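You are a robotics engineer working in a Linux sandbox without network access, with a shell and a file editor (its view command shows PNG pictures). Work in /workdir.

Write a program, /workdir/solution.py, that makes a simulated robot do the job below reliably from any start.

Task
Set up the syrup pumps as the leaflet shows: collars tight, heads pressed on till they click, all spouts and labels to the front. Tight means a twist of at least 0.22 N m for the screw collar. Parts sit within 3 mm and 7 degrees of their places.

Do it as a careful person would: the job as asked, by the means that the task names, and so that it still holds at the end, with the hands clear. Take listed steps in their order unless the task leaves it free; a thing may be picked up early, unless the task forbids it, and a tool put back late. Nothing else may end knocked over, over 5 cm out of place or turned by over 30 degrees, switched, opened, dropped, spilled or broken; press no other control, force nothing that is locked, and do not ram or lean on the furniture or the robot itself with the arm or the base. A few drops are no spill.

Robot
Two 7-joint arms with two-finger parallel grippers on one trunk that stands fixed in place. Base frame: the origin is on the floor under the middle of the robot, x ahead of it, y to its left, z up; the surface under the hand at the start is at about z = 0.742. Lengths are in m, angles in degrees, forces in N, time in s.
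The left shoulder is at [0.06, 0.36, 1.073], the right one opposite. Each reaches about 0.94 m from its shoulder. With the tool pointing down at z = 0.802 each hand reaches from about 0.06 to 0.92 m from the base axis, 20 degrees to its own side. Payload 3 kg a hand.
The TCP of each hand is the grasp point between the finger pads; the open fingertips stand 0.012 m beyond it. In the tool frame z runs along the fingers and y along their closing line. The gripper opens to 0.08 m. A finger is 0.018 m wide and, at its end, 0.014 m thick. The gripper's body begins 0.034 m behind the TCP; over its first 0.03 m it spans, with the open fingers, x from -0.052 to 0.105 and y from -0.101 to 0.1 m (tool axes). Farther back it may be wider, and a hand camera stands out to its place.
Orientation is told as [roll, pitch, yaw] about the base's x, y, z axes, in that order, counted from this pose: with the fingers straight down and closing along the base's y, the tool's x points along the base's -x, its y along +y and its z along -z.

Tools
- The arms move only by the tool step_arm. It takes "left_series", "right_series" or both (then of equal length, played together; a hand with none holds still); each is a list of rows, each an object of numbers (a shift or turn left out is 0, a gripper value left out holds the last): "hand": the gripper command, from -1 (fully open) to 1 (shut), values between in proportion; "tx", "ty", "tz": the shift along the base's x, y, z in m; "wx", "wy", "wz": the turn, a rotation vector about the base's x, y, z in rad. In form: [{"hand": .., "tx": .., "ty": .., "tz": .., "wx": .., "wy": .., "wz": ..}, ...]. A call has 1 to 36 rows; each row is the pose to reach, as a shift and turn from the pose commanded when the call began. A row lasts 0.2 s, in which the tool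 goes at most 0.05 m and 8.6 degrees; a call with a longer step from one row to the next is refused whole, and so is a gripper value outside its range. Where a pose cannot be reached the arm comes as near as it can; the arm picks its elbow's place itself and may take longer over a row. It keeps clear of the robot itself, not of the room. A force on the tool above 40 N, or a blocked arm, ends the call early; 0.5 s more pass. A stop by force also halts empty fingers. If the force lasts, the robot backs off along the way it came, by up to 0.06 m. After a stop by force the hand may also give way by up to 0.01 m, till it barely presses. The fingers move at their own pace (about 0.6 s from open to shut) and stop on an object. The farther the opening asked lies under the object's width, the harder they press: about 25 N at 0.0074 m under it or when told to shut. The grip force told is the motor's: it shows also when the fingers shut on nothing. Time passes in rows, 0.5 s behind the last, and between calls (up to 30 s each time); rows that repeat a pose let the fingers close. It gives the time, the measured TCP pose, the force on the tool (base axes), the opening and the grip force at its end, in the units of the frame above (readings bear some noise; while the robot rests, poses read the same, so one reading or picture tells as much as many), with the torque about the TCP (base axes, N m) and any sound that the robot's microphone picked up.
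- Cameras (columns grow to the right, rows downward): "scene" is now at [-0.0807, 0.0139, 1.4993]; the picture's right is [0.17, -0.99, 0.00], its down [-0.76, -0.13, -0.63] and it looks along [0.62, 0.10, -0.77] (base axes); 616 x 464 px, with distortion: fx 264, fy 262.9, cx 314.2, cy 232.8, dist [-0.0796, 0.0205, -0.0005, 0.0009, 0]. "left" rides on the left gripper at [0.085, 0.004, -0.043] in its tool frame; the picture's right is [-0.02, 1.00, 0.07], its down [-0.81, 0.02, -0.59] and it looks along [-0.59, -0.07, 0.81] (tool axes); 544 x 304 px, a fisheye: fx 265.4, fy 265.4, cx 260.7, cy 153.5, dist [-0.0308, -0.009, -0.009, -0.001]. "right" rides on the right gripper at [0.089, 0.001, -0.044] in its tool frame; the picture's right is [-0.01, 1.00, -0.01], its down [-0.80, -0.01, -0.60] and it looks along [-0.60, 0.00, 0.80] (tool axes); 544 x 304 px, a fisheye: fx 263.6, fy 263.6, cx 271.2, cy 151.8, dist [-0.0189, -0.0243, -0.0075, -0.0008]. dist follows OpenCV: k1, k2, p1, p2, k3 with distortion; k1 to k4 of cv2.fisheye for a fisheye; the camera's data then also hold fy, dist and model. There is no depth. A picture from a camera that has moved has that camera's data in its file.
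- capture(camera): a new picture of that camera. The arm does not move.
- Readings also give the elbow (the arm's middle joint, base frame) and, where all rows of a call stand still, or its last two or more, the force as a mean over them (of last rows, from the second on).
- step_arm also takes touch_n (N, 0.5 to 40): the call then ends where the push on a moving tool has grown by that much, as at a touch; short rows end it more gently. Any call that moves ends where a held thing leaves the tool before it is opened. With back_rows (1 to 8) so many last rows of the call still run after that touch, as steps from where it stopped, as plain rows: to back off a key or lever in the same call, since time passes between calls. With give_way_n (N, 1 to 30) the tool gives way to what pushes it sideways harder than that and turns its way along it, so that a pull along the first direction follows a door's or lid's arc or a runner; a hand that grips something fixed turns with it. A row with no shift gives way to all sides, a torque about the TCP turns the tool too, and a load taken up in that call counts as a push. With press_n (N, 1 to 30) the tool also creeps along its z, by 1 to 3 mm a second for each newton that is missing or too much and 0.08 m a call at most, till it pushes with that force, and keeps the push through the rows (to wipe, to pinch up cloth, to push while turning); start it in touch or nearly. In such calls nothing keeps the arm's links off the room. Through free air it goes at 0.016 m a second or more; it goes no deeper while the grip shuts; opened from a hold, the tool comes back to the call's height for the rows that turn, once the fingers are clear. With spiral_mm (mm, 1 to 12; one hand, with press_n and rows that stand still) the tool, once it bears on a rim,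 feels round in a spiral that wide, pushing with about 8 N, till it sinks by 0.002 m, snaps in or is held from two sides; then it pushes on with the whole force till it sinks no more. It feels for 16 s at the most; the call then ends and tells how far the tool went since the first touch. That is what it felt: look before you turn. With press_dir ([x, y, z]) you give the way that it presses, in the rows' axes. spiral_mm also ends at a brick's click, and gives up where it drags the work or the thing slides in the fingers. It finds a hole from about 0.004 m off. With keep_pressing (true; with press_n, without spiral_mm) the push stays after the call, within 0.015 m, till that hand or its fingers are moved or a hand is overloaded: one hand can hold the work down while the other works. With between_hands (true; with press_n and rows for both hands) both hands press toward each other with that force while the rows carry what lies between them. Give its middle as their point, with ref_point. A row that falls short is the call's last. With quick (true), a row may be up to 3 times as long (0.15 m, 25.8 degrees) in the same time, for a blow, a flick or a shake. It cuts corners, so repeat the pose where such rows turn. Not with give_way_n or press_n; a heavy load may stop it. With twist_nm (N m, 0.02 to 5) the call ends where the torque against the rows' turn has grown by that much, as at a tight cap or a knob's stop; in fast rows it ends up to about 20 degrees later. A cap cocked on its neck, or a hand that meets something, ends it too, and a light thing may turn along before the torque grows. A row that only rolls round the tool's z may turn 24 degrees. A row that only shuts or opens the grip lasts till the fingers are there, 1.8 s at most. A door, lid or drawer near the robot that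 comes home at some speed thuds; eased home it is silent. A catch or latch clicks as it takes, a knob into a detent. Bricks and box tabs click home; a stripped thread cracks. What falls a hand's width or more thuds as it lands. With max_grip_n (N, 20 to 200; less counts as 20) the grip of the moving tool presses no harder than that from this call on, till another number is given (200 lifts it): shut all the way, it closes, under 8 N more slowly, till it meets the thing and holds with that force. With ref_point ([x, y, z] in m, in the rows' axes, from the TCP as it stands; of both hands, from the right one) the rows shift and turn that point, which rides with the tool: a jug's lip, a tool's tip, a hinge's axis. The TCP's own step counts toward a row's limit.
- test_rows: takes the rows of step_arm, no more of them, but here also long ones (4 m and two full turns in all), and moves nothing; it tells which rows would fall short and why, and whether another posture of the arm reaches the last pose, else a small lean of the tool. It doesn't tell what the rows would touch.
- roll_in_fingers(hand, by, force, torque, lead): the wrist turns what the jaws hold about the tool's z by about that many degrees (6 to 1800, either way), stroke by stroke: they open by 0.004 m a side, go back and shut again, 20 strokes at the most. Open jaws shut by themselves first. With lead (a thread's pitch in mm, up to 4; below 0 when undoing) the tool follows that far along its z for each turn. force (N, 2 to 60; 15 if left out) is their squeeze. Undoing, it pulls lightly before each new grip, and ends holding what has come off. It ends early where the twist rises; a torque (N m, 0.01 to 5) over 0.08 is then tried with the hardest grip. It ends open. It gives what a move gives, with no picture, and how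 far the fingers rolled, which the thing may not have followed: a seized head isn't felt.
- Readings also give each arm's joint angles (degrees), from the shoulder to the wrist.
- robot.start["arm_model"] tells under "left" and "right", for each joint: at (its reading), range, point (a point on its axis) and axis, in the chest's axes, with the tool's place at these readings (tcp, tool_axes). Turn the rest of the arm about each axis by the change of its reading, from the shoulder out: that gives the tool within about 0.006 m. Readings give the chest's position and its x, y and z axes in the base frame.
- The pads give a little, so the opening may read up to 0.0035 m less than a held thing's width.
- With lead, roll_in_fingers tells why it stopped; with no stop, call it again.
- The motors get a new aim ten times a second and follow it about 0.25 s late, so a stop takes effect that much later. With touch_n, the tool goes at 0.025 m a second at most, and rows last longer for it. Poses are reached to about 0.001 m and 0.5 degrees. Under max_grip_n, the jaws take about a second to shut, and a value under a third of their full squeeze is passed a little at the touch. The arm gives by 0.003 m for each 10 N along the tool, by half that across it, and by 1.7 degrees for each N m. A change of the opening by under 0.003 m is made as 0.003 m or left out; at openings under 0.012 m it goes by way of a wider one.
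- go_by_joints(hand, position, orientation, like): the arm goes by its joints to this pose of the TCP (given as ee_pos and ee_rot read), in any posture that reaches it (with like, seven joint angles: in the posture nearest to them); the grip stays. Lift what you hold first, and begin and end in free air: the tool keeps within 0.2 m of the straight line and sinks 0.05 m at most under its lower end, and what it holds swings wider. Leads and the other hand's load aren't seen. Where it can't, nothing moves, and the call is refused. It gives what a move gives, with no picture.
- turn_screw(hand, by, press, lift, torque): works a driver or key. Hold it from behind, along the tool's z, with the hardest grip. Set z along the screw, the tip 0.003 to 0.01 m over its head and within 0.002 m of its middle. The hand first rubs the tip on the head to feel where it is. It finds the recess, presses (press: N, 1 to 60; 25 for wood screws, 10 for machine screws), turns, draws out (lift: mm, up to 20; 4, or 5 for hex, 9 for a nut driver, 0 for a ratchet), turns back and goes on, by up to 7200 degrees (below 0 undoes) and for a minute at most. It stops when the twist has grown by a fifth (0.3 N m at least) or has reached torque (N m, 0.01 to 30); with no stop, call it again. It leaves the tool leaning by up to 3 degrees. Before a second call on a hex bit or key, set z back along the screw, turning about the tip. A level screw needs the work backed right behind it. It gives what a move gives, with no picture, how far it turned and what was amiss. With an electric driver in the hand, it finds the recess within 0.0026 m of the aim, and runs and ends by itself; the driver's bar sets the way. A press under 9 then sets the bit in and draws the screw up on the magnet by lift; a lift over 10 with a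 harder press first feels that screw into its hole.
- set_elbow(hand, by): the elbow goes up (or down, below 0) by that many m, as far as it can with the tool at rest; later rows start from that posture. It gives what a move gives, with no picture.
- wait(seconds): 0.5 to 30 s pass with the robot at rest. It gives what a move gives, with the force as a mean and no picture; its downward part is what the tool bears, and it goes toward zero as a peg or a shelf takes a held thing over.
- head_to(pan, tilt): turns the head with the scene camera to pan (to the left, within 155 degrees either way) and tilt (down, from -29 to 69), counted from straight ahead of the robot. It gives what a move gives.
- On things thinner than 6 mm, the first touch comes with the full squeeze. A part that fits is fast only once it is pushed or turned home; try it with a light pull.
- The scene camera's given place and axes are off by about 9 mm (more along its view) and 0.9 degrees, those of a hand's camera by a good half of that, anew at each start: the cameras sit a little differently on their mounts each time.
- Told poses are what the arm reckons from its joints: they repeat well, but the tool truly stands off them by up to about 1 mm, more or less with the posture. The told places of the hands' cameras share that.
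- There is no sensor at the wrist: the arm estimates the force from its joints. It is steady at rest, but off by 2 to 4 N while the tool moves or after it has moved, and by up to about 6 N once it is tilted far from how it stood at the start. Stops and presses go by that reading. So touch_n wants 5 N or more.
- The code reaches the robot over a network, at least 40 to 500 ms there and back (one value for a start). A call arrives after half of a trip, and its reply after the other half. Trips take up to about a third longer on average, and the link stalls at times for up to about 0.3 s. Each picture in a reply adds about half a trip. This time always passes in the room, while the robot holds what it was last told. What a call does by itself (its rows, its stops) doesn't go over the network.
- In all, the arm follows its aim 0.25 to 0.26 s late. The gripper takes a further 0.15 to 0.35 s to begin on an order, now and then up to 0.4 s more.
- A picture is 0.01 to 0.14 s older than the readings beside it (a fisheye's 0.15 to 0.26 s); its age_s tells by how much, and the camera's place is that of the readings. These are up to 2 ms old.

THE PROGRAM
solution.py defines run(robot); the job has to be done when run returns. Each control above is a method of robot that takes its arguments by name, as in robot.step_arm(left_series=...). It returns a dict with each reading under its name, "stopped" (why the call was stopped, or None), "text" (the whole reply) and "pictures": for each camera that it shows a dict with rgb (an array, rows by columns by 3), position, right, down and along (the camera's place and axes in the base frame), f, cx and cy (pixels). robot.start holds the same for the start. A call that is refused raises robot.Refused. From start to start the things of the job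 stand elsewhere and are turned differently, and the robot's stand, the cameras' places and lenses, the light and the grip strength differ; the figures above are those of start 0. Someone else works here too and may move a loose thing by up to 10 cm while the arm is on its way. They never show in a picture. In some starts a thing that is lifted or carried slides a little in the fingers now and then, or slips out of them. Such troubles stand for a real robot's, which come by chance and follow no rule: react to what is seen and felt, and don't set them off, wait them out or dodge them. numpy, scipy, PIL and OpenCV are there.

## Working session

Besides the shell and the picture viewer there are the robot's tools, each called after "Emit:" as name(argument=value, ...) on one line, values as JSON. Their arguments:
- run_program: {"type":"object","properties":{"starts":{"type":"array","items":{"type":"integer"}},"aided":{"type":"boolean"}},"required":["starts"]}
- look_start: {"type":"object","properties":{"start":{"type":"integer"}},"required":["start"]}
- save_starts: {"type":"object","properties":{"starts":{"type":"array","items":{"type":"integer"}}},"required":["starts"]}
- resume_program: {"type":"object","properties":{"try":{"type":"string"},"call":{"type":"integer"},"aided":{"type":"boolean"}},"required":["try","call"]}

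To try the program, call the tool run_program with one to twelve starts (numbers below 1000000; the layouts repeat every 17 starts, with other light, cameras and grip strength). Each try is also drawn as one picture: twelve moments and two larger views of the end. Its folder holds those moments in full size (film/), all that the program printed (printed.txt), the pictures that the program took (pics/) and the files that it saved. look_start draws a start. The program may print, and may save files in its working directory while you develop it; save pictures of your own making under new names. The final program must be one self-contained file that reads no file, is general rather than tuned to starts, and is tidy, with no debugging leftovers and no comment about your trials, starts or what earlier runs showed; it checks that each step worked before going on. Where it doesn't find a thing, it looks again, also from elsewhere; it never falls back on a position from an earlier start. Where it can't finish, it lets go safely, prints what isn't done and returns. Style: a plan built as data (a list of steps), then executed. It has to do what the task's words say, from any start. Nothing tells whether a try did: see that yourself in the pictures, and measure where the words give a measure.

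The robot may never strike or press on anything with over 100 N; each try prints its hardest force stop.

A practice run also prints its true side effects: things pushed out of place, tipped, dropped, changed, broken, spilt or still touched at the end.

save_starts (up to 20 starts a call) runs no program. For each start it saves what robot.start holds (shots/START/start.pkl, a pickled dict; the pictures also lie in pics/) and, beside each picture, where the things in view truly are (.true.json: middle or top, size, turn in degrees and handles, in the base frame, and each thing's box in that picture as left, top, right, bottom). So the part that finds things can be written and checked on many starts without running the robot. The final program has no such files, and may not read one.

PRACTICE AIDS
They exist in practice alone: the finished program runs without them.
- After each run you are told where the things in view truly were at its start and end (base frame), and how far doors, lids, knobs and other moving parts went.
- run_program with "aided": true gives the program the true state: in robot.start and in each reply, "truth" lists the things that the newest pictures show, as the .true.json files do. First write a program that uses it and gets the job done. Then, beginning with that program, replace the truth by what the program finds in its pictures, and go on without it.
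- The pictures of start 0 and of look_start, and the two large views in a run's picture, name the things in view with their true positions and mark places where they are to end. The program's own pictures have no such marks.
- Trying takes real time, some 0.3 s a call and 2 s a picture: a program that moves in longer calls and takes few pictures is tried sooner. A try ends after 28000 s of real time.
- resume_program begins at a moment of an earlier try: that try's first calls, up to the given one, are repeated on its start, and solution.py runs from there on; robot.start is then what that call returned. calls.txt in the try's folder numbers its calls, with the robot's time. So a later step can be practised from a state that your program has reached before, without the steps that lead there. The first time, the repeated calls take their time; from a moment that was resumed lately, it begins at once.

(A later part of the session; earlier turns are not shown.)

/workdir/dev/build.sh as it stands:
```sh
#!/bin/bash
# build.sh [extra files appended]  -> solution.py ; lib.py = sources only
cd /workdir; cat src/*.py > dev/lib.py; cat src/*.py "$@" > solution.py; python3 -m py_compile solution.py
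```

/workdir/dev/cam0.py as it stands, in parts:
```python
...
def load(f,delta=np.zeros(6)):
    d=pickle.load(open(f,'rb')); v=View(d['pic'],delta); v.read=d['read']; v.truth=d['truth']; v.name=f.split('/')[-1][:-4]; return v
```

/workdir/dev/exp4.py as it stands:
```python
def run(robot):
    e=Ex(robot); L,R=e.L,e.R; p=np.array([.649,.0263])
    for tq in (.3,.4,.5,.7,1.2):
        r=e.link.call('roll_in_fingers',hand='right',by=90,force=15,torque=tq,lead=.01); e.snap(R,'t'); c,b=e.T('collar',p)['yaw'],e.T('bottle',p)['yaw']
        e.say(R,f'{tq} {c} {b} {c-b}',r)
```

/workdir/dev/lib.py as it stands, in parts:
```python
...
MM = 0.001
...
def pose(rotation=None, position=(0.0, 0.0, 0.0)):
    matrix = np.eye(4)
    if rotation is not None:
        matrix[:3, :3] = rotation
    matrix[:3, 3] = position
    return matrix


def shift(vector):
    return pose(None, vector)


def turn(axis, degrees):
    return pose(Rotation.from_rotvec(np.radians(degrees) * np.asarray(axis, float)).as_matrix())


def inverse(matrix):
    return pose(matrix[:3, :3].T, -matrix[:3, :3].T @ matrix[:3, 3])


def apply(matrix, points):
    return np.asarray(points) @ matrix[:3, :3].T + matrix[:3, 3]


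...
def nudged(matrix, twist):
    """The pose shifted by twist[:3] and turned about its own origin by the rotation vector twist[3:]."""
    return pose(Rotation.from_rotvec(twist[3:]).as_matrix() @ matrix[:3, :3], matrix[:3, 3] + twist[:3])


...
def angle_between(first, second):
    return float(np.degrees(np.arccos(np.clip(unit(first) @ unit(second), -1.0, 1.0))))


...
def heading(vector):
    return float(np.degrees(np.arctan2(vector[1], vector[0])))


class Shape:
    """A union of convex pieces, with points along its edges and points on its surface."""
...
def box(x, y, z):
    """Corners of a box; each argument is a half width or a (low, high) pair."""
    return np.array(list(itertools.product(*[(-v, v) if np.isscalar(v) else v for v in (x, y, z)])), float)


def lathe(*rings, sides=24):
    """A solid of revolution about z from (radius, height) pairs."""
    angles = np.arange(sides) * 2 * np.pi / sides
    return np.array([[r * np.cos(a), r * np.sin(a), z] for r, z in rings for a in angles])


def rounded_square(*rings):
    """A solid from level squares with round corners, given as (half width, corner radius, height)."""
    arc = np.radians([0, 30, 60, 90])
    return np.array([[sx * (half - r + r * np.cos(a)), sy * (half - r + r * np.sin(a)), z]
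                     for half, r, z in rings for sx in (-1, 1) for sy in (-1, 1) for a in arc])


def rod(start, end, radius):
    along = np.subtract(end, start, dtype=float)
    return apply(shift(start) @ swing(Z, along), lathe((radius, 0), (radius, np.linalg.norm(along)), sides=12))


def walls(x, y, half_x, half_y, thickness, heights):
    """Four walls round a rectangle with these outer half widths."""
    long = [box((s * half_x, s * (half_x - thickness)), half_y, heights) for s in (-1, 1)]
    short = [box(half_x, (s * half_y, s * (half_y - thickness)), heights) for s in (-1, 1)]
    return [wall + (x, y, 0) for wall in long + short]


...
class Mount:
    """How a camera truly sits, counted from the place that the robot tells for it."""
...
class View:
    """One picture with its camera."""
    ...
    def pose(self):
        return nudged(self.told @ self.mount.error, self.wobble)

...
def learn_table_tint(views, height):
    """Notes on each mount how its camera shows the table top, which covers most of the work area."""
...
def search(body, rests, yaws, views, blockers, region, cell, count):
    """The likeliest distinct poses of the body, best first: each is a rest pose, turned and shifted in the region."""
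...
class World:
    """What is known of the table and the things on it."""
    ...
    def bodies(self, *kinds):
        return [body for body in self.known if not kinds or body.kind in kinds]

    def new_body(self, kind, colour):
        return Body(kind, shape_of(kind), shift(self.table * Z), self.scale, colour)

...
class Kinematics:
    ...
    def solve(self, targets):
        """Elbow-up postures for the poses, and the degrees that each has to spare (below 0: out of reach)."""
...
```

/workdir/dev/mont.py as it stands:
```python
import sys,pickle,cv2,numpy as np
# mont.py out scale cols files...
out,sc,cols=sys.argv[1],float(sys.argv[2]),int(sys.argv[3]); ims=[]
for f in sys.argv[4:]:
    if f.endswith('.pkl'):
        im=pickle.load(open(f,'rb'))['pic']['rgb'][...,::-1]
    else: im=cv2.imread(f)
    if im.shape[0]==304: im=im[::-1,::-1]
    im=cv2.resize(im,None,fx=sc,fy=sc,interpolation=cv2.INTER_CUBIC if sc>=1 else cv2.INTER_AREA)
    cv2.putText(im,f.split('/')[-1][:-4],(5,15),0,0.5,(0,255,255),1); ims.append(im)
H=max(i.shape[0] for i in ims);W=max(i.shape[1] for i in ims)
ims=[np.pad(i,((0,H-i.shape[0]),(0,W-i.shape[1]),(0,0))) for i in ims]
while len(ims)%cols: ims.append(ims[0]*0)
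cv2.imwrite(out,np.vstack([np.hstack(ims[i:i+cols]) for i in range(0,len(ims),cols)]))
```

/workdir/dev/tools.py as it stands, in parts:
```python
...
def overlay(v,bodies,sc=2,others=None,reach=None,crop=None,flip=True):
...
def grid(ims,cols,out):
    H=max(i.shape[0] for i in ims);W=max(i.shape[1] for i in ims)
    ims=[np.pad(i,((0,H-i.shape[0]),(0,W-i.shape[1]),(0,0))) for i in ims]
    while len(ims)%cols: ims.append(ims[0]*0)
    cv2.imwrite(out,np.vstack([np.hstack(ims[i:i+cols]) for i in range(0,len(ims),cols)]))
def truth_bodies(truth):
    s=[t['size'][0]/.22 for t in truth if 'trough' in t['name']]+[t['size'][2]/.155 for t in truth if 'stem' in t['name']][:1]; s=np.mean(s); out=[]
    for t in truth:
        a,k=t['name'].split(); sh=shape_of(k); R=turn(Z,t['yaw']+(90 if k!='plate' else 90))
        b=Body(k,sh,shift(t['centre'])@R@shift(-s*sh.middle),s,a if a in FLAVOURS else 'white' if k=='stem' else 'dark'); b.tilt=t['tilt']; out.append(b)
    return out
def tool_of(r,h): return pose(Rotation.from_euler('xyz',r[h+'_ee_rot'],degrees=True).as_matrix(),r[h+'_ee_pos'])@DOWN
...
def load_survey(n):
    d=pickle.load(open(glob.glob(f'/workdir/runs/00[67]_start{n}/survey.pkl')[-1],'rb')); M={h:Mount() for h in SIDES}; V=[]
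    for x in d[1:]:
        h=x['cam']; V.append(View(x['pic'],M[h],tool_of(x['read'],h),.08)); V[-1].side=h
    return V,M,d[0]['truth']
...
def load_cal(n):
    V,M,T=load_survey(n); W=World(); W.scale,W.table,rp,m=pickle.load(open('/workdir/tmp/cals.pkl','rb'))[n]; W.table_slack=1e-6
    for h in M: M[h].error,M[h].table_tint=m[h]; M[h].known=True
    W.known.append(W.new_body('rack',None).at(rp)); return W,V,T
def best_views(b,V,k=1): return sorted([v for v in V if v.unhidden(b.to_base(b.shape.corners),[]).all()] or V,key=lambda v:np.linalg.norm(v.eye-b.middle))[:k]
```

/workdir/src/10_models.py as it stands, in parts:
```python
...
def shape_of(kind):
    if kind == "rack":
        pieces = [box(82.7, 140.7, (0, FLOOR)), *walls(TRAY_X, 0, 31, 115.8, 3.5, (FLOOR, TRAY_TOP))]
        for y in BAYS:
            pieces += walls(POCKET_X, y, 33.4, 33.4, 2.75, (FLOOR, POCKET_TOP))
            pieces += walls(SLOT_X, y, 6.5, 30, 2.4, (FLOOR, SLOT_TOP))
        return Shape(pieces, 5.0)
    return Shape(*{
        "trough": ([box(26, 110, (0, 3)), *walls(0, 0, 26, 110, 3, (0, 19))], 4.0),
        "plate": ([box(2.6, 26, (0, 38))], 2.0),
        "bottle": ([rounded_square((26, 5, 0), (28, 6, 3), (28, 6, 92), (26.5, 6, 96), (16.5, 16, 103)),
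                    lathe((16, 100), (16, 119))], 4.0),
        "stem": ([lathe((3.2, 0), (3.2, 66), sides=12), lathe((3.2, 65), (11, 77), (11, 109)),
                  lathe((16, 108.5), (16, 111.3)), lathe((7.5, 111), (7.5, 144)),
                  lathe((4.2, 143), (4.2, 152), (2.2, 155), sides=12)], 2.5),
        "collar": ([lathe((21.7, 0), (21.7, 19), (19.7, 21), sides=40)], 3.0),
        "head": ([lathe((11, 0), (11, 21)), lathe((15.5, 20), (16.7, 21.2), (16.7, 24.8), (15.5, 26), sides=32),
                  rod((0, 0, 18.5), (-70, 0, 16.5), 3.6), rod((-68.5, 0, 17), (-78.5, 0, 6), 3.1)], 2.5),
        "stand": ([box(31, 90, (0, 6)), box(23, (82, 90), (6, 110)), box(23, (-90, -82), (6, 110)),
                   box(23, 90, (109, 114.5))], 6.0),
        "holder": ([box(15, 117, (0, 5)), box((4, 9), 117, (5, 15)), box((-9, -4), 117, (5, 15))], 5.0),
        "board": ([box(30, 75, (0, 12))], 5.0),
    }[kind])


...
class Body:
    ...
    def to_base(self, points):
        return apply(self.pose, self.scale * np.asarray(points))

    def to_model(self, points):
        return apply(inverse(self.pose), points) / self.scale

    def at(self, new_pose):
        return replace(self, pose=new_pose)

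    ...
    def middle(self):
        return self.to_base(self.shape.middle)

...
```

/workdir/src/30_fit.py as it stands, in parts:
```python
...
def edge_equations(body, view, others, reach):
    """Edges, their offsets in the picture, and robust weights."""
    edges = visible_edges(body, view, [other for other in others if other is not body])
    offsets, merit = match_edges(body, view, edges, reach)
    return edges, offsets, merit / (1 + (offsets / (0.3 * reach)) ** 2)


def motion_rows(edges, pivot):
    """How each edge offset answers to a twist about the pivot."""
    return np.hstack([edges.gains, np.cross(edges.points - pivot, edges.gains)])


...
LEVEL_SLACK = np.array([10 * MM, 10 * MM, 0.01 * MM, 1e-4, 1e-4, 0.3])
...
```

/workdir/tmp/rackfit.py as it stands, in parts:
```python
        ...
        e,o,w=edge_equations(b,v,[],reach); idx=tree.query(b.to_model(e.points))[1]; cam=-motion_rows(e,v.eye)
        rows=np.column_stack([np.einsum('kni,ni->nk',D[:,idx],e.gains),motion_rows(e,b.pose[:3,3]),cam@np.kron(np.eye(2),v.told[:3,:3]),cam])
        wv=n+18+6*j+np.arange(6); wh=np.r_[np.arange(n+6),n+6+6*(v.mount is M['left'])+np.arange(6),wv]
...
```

View /workdir/tmp/a.png

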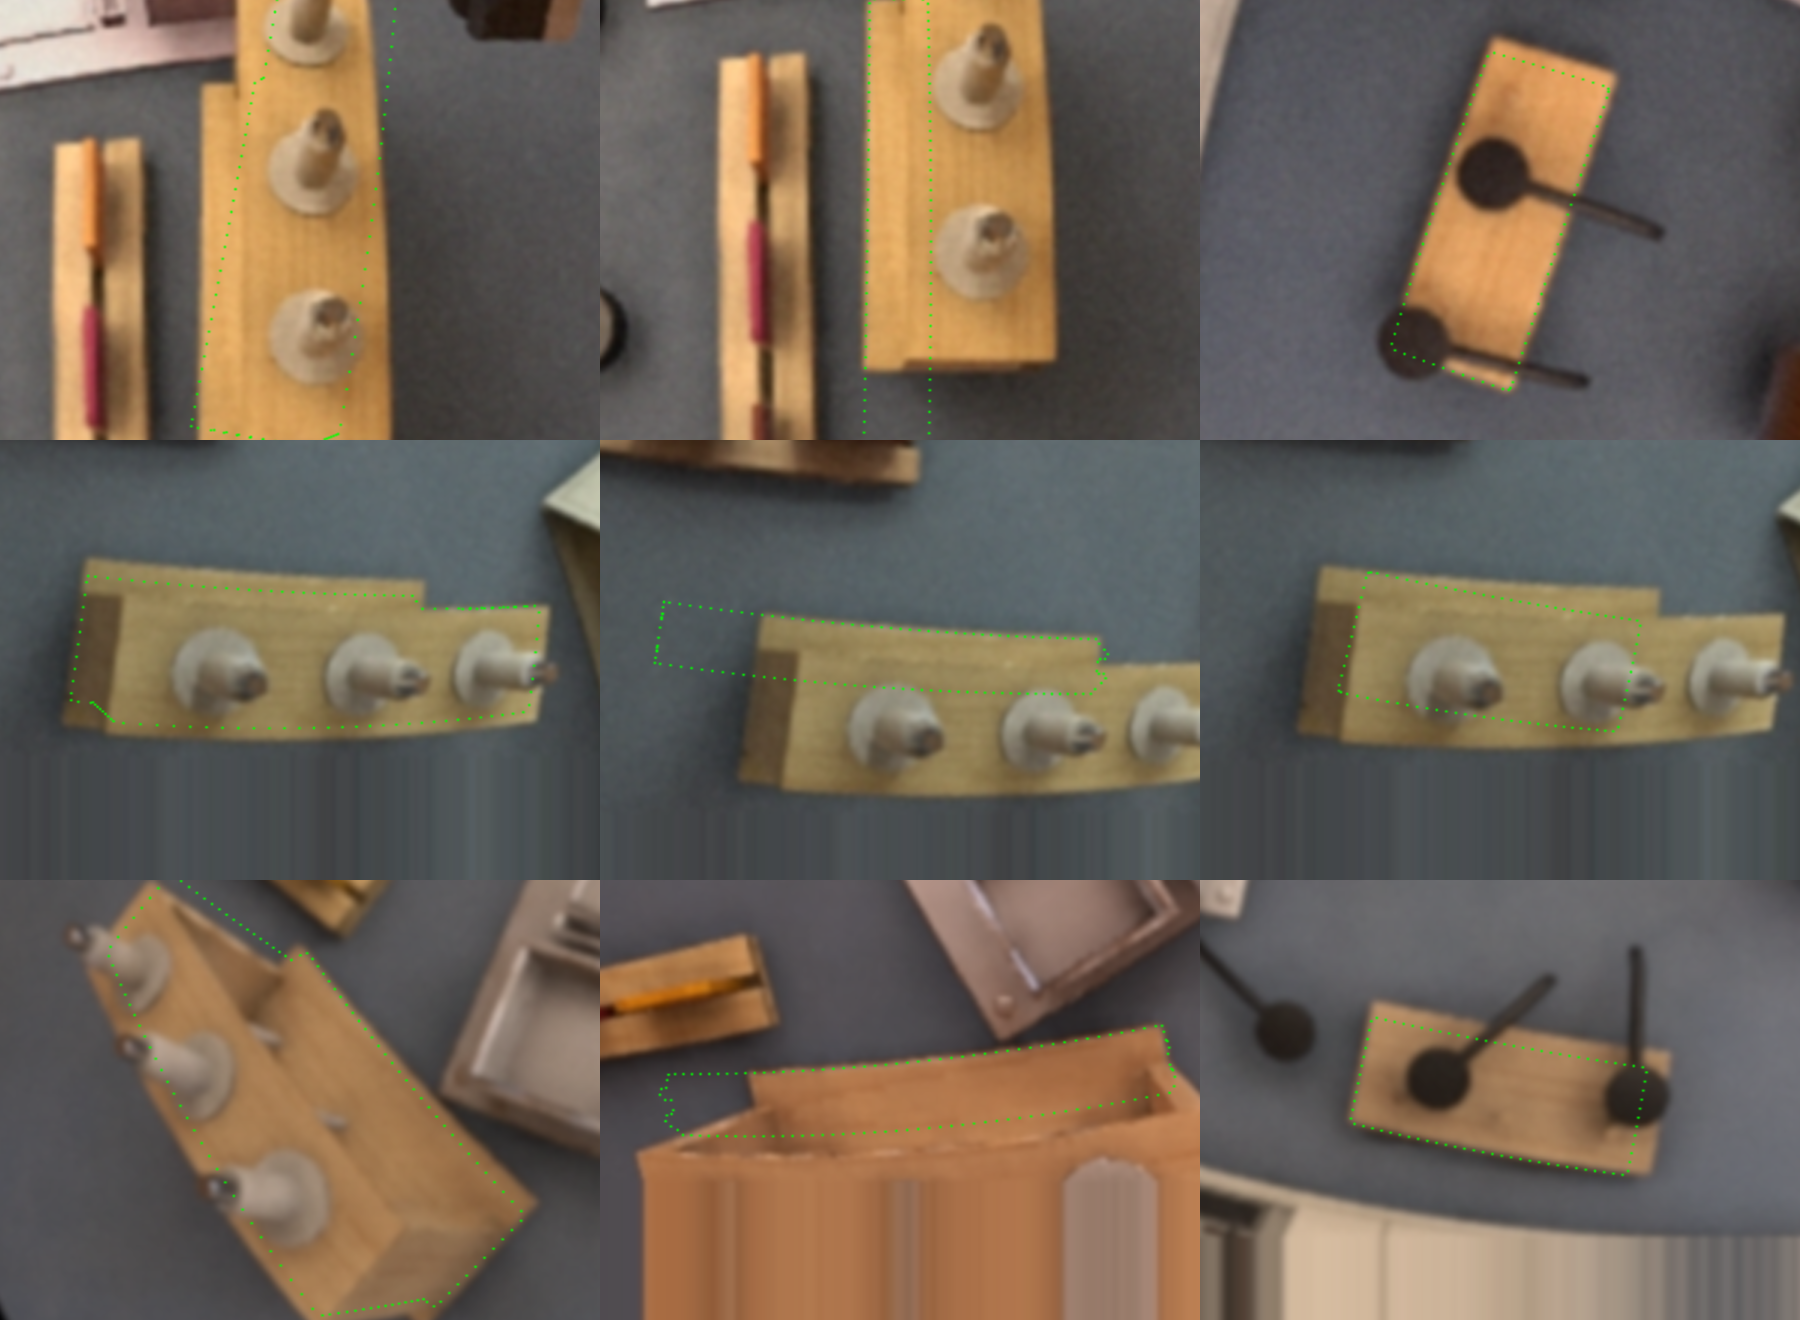

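```bash
cd /workdir && cat >> dev/tools.py <<'E'
from scipy.spatial import cKDTree
def paramfit(P,mk,inst,reaches,slack=LEVEL_SLACK,spacing=4.):
    """inst: (body, views, others)"""
    K=list(P); n=len(K); S=lambda P:Shape(mk(type('g',(),P)),spacing)
    for reach in reaches:
        sh=S(P); tree=cKDTree(sh.edge_points); D=[]
        for k in K:
            s2=S({**P,k:P[k]+.002}); dd,i=cKDTree(s2.edge_points).query(sh.edge_points); D.append(np.where(dd[:,None]<1e-5,(s2.edge_points[i]-sh.edge_points)/.002,0))
        D=np.array(D); N=n+6*len(inst); A=np.zeros((N,N)); g=np.zeros(N); A[range(n),range(n)]=.5; res=[]
        for j,(b,V,oth) in enumerate(inst):
            b.shape=sh; Db=b.scale*D@b.pose[:3,:3].T; wv=n+6*j+np.arange(6); wh=np.r_[np.arange(n),wv]; A[wv,wv]+=1/slack**2; ws=[]
            for v in V:
                e,o,w=edge_equations(b,v,oth,reach); idx=tree.query(b.to_model(e.points))[1]
                rows=np.column_stack([np.einsum('kni,ni->nk',Db[:,idx],e.gains),motion_rows(e,b.pose[:3,3])])
                A[np.ix_(wh,wh)]+=.25*rows.T@(rows*w[:,None]); g[wh]+=.25*rows.T@(o*w); ws+=list(w)
            res.append(np.mean(ws))
        st=np.linalg.solve(A,g)
        for i,k in enumerate(K): P[k]+=st[i]
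        for j,(b,V,oth) in enumerate(inst): b.pose=nudged(b.pose,st[n+6*j:][:6])
    print(np.round(res,2),{k:round(float(x),1) for k,x in P.items()})
def line_pose(bs,z):
    p=np.array(sorted([b.pose[:3,3] for b in bs],key=lambda c:c[1])); return shift((*(p[0]+p[-1])[:2]/2,z))@turn(Z,heading(p[-1]-p[0])-90)
E
cat > tmp/t.py <<'E'
import sys; sys.path.insert(0,'dev')
from tools import *
I={'stand':[],'holder':[],'board':[]}
for n in (34,35,36,23,24,25,26,27,29,30,31):
    W,V,T=load_cal(n); B=truth_bodies(T); W.known+=B
    for k,p in(('stand','stem'),('holder','plate')):
        if len(W.bodies(p))==3: b=W.new_body(k,'wood').at(line_pose(W.bodies(p),W.table)); I[k].append((b,best_views(b,V,5),W.known))
    b=W.new_body('board','wood'); c=np.mean([h.pose[:2,3] for h in W.bodies('head')],0); b.pose=search(b,[b.pose],np.arange(-90,90,4),V,W.known,(c-.07,c+.07),5*MM,1)[0][1]; I['board'].append((b,best_views(b,V,5),W.known))
R=(8,8,6,6,4,4,3,3,2,2,2)
paramfit(dict(bx=40,by=95,bt=6,tx=27,ty=95,wy=87,t0=107,t1=114.5),lambda g:[box(g.bx,g.by,(0,g.bt)),box(g.tx,(g.wy,g.ty),(1,g.t1-1)),box(g.tx,(-g.ty,-g.wy),(1,g.t1-1)),box(g.tx,g.ty,(g.t0,g.t1))],I['stand'],R,spacing=6)
paramfit(dict(bx=20,by=117,t=14),lambda g:[box(g.bx,g.by,(0,g.t))],I['holder'],R,spacing=6)
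paramfit(dict(bx=34,by=82,t=12),lambda g:[box(g.bx,g.by,(0,g.t))],I['board'],R,spacing=6)
ims=[overlay(V[j],[b],3,crop=(600,400)) for j in(1,3) for k in I for b,V,o in I[k][j:j+1]]
grid(ims,3,'tmp/a.png')
E
python3 tmp/t.py; python3 dev/mont.py tmp/b.png 1 3 $(ls runs/004_start0/*{plate,head}*.pkl | head -9); ls runs/004_start0/*.pkl | xargs -n1 basename | tr '\n' ' '
```

```text
[0.69 0.8  0.75 0.64 0.75 0.72 0.73 0.57 0.77 0.68 0.72] {'bx': 41.3, 'by': 93.9, 'bt': 5.0, 'tx': 25.0, 'ty': 94.2, 'wy': 84.0, 't0': 109.4, 't1': 115.6}
[0.66 0.68 0.61 0.54 0.51 0.7  0.63 0.57 0.62 0.53 0.65] {'bx': 20.4, 'by': 114.6, 't': 16.8}
[0.67 0.53 0.26 0.46 0.39 0.26 0.56 0.41 0.34 0.6  0.44] {'bx': 30.6, 'by': 79.1, 't': 13.1}
F0.pkl F20.pkl F40.pkl F60.pkl G0.pkl G1.pkl G2.pkl G3.pkl G4.pkl G5.pkl G6.pkl G7.pkl L_bottle0.pkl L_bottle1.pkl L_bottle2.pkl L_bottle3.pkl L_bottle4.pkl L_head0.pkl L_head1.pkl L_head2.pkl L_rack0.pkl L_rack1.pkl L_rack2.pkl L_rack3.pkl L_rack4.pkl L_rack5.pkl L_rack6.pkl R_collar0.pkl R_collar1.pkl R_collar2.pkl R_plates0.pkl R_plates1.pkl R_plates2.pkl R_pocket.pkl R_rack0.pkl R_rack1.pkl R_rack10.pkl R_rack2.pkl R_rack3.pkl R_rack4.pkl R_rack5.pkl R_rack6.pkl R_rack7.pkl R_rack8.pkl R_rack9.pkl R_slot0.pkl R_slot1.pkl R_stems0.pkl R_stems1.pkl R_stems2.pkl R_stems3.pkl R_trough0.pkl R_trough1.pkl R_trough2.pkl 
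```

View /workdir/tmp/a.png

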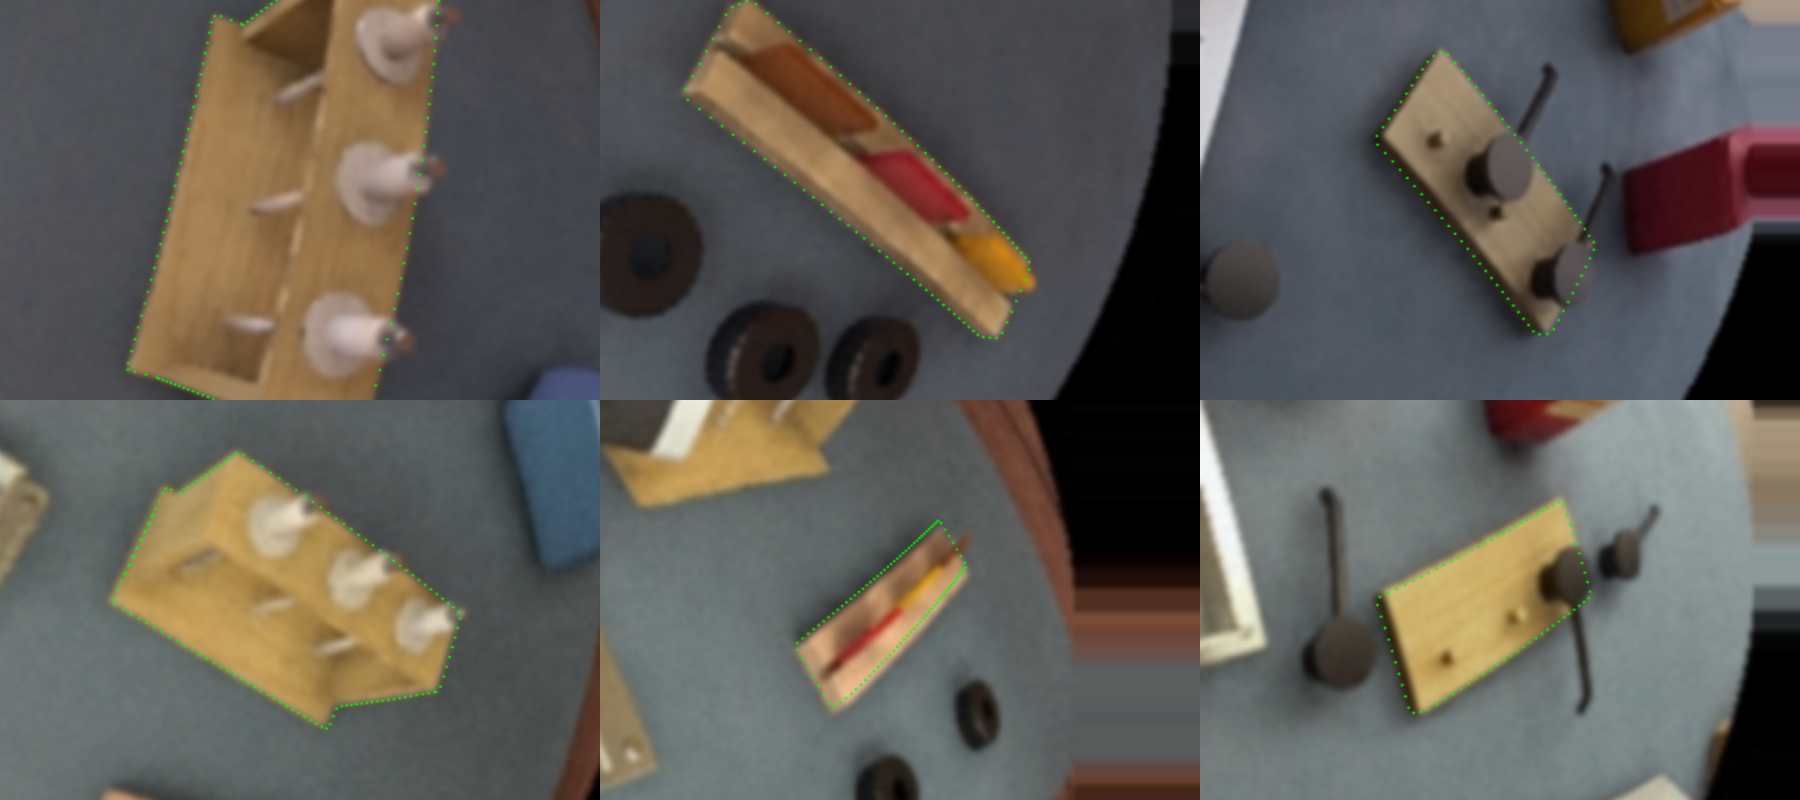

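View /workdir/tmp/b.png

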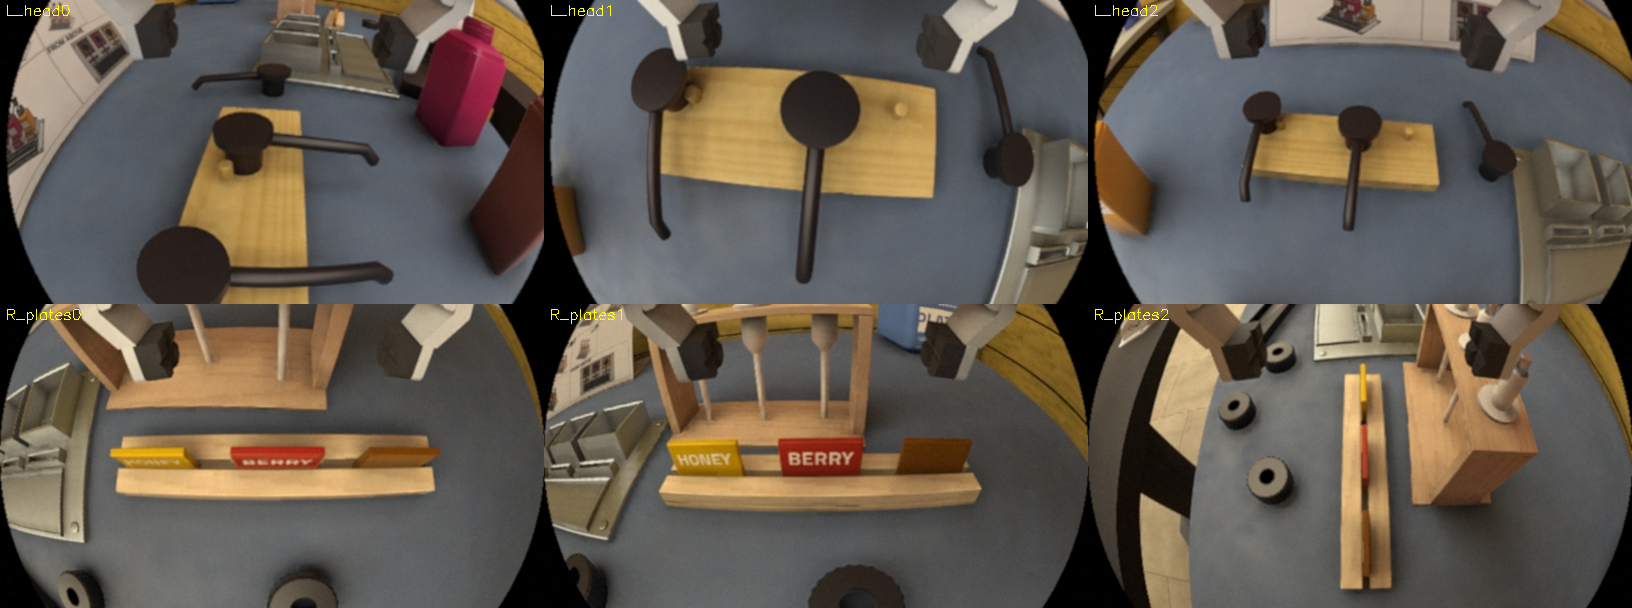

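```bash
cd /workdir && python3 - <<'E'
s=open('src/10_models.py').read()
a=s.index('        "stand"'); b=s.index('    }[kind])')
s=s[:a]+'''        "stand": ([box(41.3, 94, (0, 5)), box(25, (84, 94), (5, 110)), box(25, (-94, -84), (5, 110)),
                   box(25, 94, (109, 115))], 6.0),
        "holder": ([box(20.4, 114.6, (0, 5)), box((3.6, 20.4), 114.6, (0, 17)),
                    box((-20.4, -3.6), 114.6, (0, 17))], 5.0),
        "board": ([box(30.6, 79, (0, 12.5))], 5.0),
'''+s[b:]
open('src/10_models.py','w').write(s)
E
dev/build.sh dev/exp_base.py dev/exp4.py
cat > tmp/t.py <<'E'
import sys; sys.path.insert(0,'dev')
from tools import *
cal=pickle.load(open('tmp/cal1.pkl','rb')); M={h:Mount(nudged(pose(),cal[h]),True) for h in cal}; V=[]; T={}
for f in sorted(glob.glob('runs/004_start0/[RL]_*.pkl')):
    n=f.split('/')[-1]; d=pickle.load(open(f,'rb')); h='right' if n[0]=='R' else 'left'
    v=View(d['pic'],M[h],tool_of(d['read'],h),.08); v.name=n; V.append(v)
learn_table_tint(V,.742); W=World(); W.scale=1; B=truth_bodies(load_survey(34)[2]); W.known=[W.new_body('rack',None).at(shift((0.60677,0.03312,0.742))@turn(Z,-9.23))]+B
for b in B: b.scale=1.
W.known+=[W.new_body('stand','wood').at(line_pose(W.bodies('stem'),.742)),W.new_body('holder','wood').at(line_pose(W.bodies('plate'),.742))]
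def inst(k): return [(b,[v for v in V if np.linalg.norm(v.eye-b.middle)<.27],W.known) for b in W.bodies(k)]
R=(6,4,4,3,3,2,2,2,2); ims=[]
def go(k,P,mk,slack=LEVEL_SLACK,sp=2.5):
    I=inst(k); paramfit(P,mk,I,R,slack,sp); b=I[0][0] if k!='head' else I[1][0]; print([b.middle.round(4) for b,_,_ in I])
    vs=sorted([v for v in V if k in v.name],key=lambda v:-angle_between(v.eye-b.middle,Z)); ims.append(overlay(vs[0],[b],2 if k in('trough','bottle') else 3.5,crop=(560,420),others=W.known))
go('bottle',dict(h=28,r=6,z1=92,h2=26.5,z2=96,z3=103,nr=16,top=119),lambda g:[rounded_square((g.h-2,5,0),(g.h,g.r,3),(g.h,g.r,g.z1),(g.h2,g.r,g.z2),(16.5,16,g.z3)),lathe((g.nr,100),(g.nr,g.top))],sp=4)
go('collar',dict(r=21.7,z1=19,r2=19.7,top=21),lambda g:[lathe((g.r,0),(g.r,g.z1),(g.r2,g.top),sides=40)])
go('plate',dict(x=2.6,y=26,z=38),lambda g:[box(g.x,g.y,(0,g.z))],np.array([.01,.01,1e-5,.05,.05,.1]))
go('trough',dict(x=26,y=110,z=19),lambda g:[box(g.x,g.y,(0,g.z))],sp=4)
go('stem',dict(t=3.2,c0=65,c1=77,r=11,f=16,f1=111.3,b=7.5,b1=144,p=4.2,p1=152,pr=2.2,top=155),lambda g:[lathe((g.t,0),(g.t,67),sides=12),lathe((g.t,g.c0),(g.r,g.c1),(g.r,109)),lathe((g.f,108.5),(g.f,g.f1)),lathe((g.b,109),(g.b,g.b1)),lathe((g.p,141),(g.p,g.p1),(g.pr,g.top),sides=12)])
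go('head',dict(r=11,k0=20,kr=16.7,top=26,z0=18.5,z1=16.5,x1=-70,sr=3.6,x2=-78.5,z2=6,tr=3.1),lambda g:[lathe((g.r,0),(g.r,23)),lathe((g.kr-1.2,g.k0),(g.kr,g.k0+1.2),(g.kr,g.top-1.2),(g.kr-1.2,g.top),sides=32),rod((0,0,g.z0),(g.x1,0,g.z1),g.sr),rod((g.x1+1.5,0,g.z1+.5),(g.x2,0,g.z2),g.tr)])
grid(ims,3,'tmp/a.png')
E
python3 tmp/t.py
```

```text
[0.41 0.49 0.23] {'h': 27.9, 'r': 6.3, 'z1': 92.2, 'h2': 25.6, 'z2': 97.2, 'z3': 102.8, 'nr': 16.2, 'top': 119.9}
[array([0.5271, 0.37  , 0.8014]), array([0.5137, 0.2387, 0.8015]), array([0.6226, 0.5233, 0.8014])]
[0.44 0.45 0.42] {'r': 21.9, 'z1': 19.0, 'r2': 20.9, 'top': 20.3}
[array([ 0.4582, -0.0745,  0.7517]), array([ 0.3989, -0.1493,  0.7517]), array([ 0.4331, -0.249 ,  0.7517])]
[0.53 0.66 0.62] {'x': 2.7, 'y': 25.6, 'z': 36.9}
[array([ 0.5066, -0.3327,  0.7655]), array([ 0.5266, -0.2571,  0.7654]), array([ 0.5454, -0.1811,  0.7655])]
[0.29] {'x': 25.8, 'y': 109.2, 'z': 17.6}
[array([0.4662, 0.0818, 0.7503])]
[0.31 0.32 0.31] {'t': 2.9, 'c0': 63.5, 'c1': 77.3, 'r': 10.9, 'f': 15.8, 'f1': 111.5, 'b': 7.2, 'b1': 143.2, 'p': 2.9, 'p1': 151.6, 'pr': 2.5, 'top': 154.5}
[array([ 0.6437, -0.171 ,  0.8258]), array([ 0.6268, -0.2268,  0.8258]), array([ 0.6115, -0.2835,  0.8258])]
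[0.66 0.73 0.62] {'r': 10.9, 'k0': 19.3, 'kr': 16.5, 'top': 26.5, 'z0': 19.7, 'z1': 17.2, 'x1': -70.0, 'sr': 3.7, 'x2': -77.3, 'z2': 9.0, 'tr': 3.7}
[array([0.6875, 0.3861, 0.7673]), array([0.6727, 0.3081, 0.7673]), array([0.7175, 0.1911, 0.7552])]
```

View /workdir/tmp/a.png

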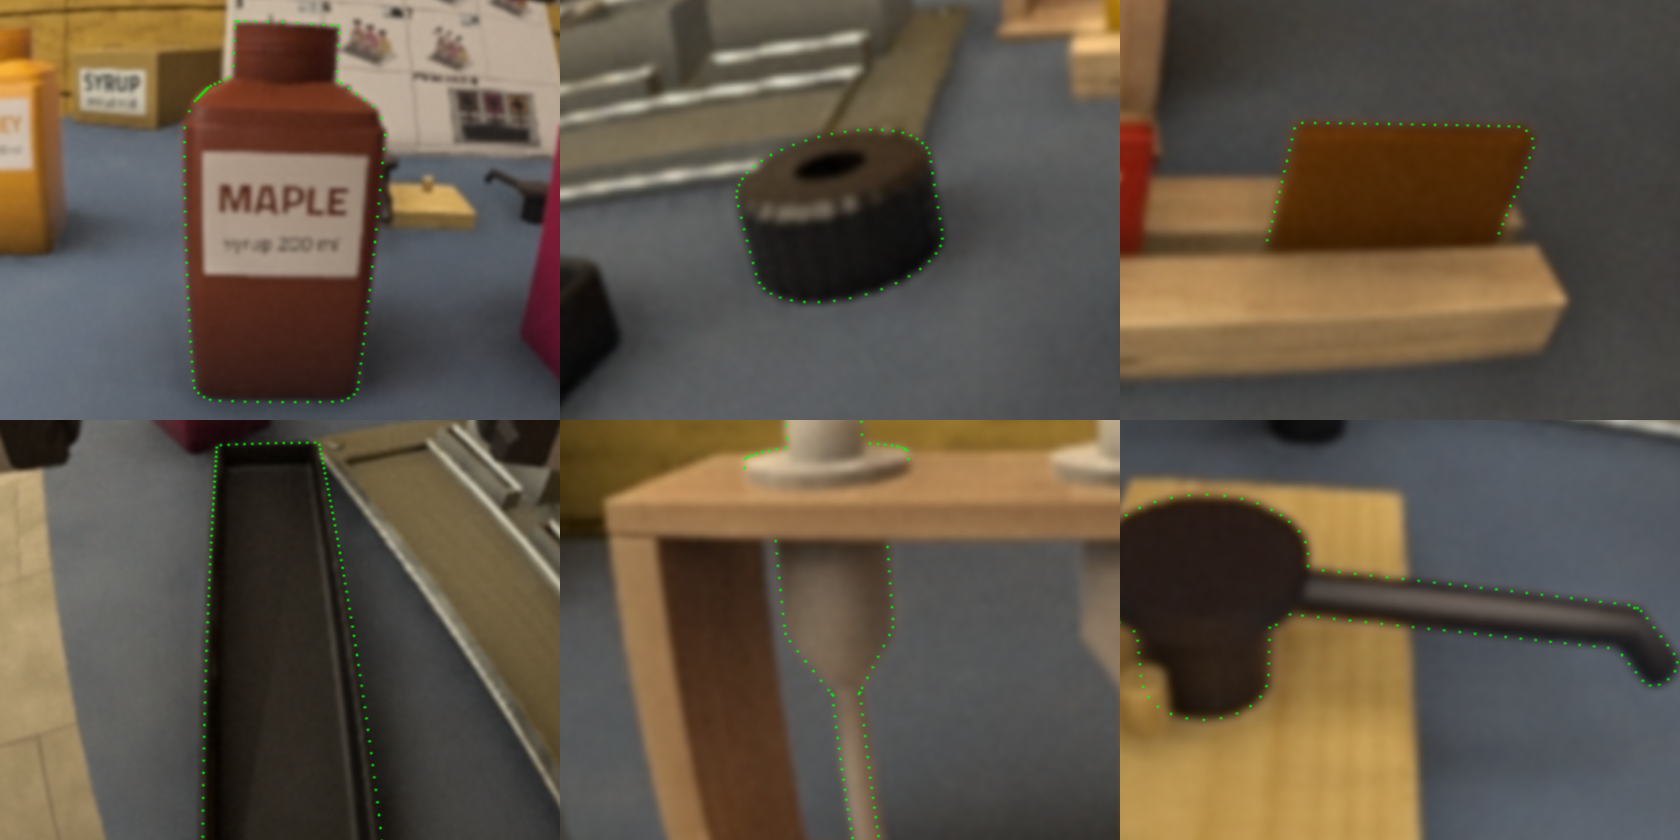

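```bash
cd /workdir && python3 - <<'E'
s=open('src/10_models.py').read()
a=s.index('        "trough"'); b=s.index('        "stand"')
s=s[:a]+'''        "trough": ([box(25.9, 109.5, (0, 3)), *walls(0, 0, 25.9, 109.5, 3, (0, 18))], 4.0),
        "plate": ([box(2.6, 25.8, (0, 37.2))], 2.0),
        "bottle": ([rounded_square((26, 5, 0), (28, 6.3, 3), (28, 6.3, 92), (25.6, 6.3, 97), (16.5, 16, 103)),
                    lathe((16.1, 100), (16.1, 119.5))], 4.0),
        "stem": ([lathe((3, 0), (3, 66), sides=12), lathe((3, 63.5), (11, 77), (11, 109)),
                  lathe((15.9, 108.5), (15.9, 111.4)), lathe((7.3, 111), (7.3, 143.5)),
                  lathe((3, 143), (3, 152), (2.3, 155), sides=12)], 2.5),
        "collar": ([lathe((21.8, 0), (21.8, 19), (20.7, 20.6), sides=40)], 3.0),
        "head": ([lathe((11, 0), (11, 21)), lathe((15.3, 19.3), (16.5, 20.5), (16.5, 25.2), (15.3, 26.3), sides=32),
                  rod((0, 0, 19.7), (-70, 0, 17.2), 3.7), rod((-68.5, 0, 17.7), (-77.3, 0, 9), 3.7)], 2.5),
        "leaflet": ([[(x, y, z) for x, z in ((0, 0), (90, 270), (160, 0)) for y in (-185, 185)]], 12.0),
'''+s[b:]
open('src/10_models.py','w').write(s)
E
dev/build.sh dev/exp_base.py dev/exp4.py
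cat > tmp/t.py <<'E'
import sys; sys.path.insert(0,'dev')
from tools import *
ims=[]
for n in (34,35,36,23,24,25,26,27,28,29,30,31):
    W,V,T=load_cal(n); W.known+=truth_bodies(T); b=W.new_body('leaflet','metal'); b.scale=1.
    c=W.known[0].to_base((.3,.2,0))[:2]
    f=search(b,[b.pose],np.arange(-45,45,3),V,W.known,(c-.12,c+.12),12*MM,1); b.pose=f[0][1]; p0=b.pose[:2,3]
    paramfit(dict(w=185,d=90,h=270,d2=160),lambda g:[[(x,y,z) for x,z in((0,0),(g.d,g.h),(g.d2,0)) for y in(-g.w,g.w)]],[(b,V,W.known)],[24]*20+[16]*20+[8]*20+[4]*10+[2]*5,spacing=12)
    print(n,round(W.scale,2),round(f[0][0],2),p0.round(3),b.pose[:2,3].round(3),round(heading(b.pose[:3,0])),apply(inverse(W.known[0].pose),b.pose[:3,3]).round(3),round(heading(W.known[0].pose[:3,0])))
    ims.append(overlay(V[4],[b],1))
grid(ims,3,'tmp/a.png')
E
python3 tmp/t.py
```

```text
[0.61] {'w': 201.5, 'd': 139.2, 'h': 254.3, 'd2': 161.7}
34 1.0 0.34 [0.816 0.183] [0.881 0.228] 4 [0.239 0.236 0.   ] -9
[0.46] {'w': 155.9, 'd': 151.2, 'h': 275.0, 'd2': 189.9}
35 0.96 0.31 [0.879 0.329] [0.883 0.399] -8 [0.197 0.207 0.   ] 3
[0.56] {'w': 218.9, 'd': 149.2, 'h': 276.5, 'd2': 133.1}
36 1.03 0.32 [0.742 0.186] [0.749 0.281] 2 [0.23  0.191 0.   ] 8
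[0.45] {'w': 196.0, 'd': 134.1, 'h': 248.6, 'd2': 143.7}
23 0.92 0.36 [0.763 0.211] [0.797 0.208] -21 [0.216 0.231 0.   ] -10
[0.12] {'w': 143.2, 'd': 103.8, 'h': 287.1, 'd2': 162.2}
24 0.91 0.31 [0.859 0.126] [0.896 0.15 ] -40 [0.175 0.295 0.   ] -13
[0.53] {'w': 200.8, 'd': 138.2, 'h': 254.3, 'd2': 123.0}
25 0.94 0.4 [0.854 0.131] [0.873 0.123] -12 [0.246 0.13  0.   ] -4
[0.08] {'w': 181.4, 'd': 68.6, 'h': 277.0, 'd2': 186.2}
26 0.97 0.35 [0.636 0.327] [0.64  0.328] -31 [ 0.179  0.23  -0.   ] 11
[0.57] {'w': 226.3, 'd': 153.7, 'h': 285.1, 'd2': -0.5}
27 0.93 0.34 [0.633 0.447] [0.682 0.513] 11 [0.217 0.24  0.   ] 10
[0.51] {'w': 155.2, 'd': 133.7, 'h': 300.7, 'd2': 113.7}
28 0.97 0.31 [0.815 0.357] [0.823 0.275] 13 [0.192 0.174 0.   ] 1
[0.57] {'w': 221.6, 'd': 130.1, 'h': 236.3, 'd2': 190.5}
29 1.02 0.36 [0.67  0.292] [0.722 0.356] 2 [0.227 0.166 0.   ] 14
[0.03] {'w': 184.8, 'd': 211.0, 'h': 251.3, 'd2': 145.5}
30 0.9 0.34 [0.704 0.39 ] [0.629 0.313] 17 [ 0.079  0.229 -0.   ] 5
[0.17] {'w': 109.4, 'd': 83.0, 'h': 277.4, 'd2': 204.0}
31 0.95 0.35 [0.769 0.548] [0.723 0.514] -26 [0.165 0.296 0.   ] 14
```

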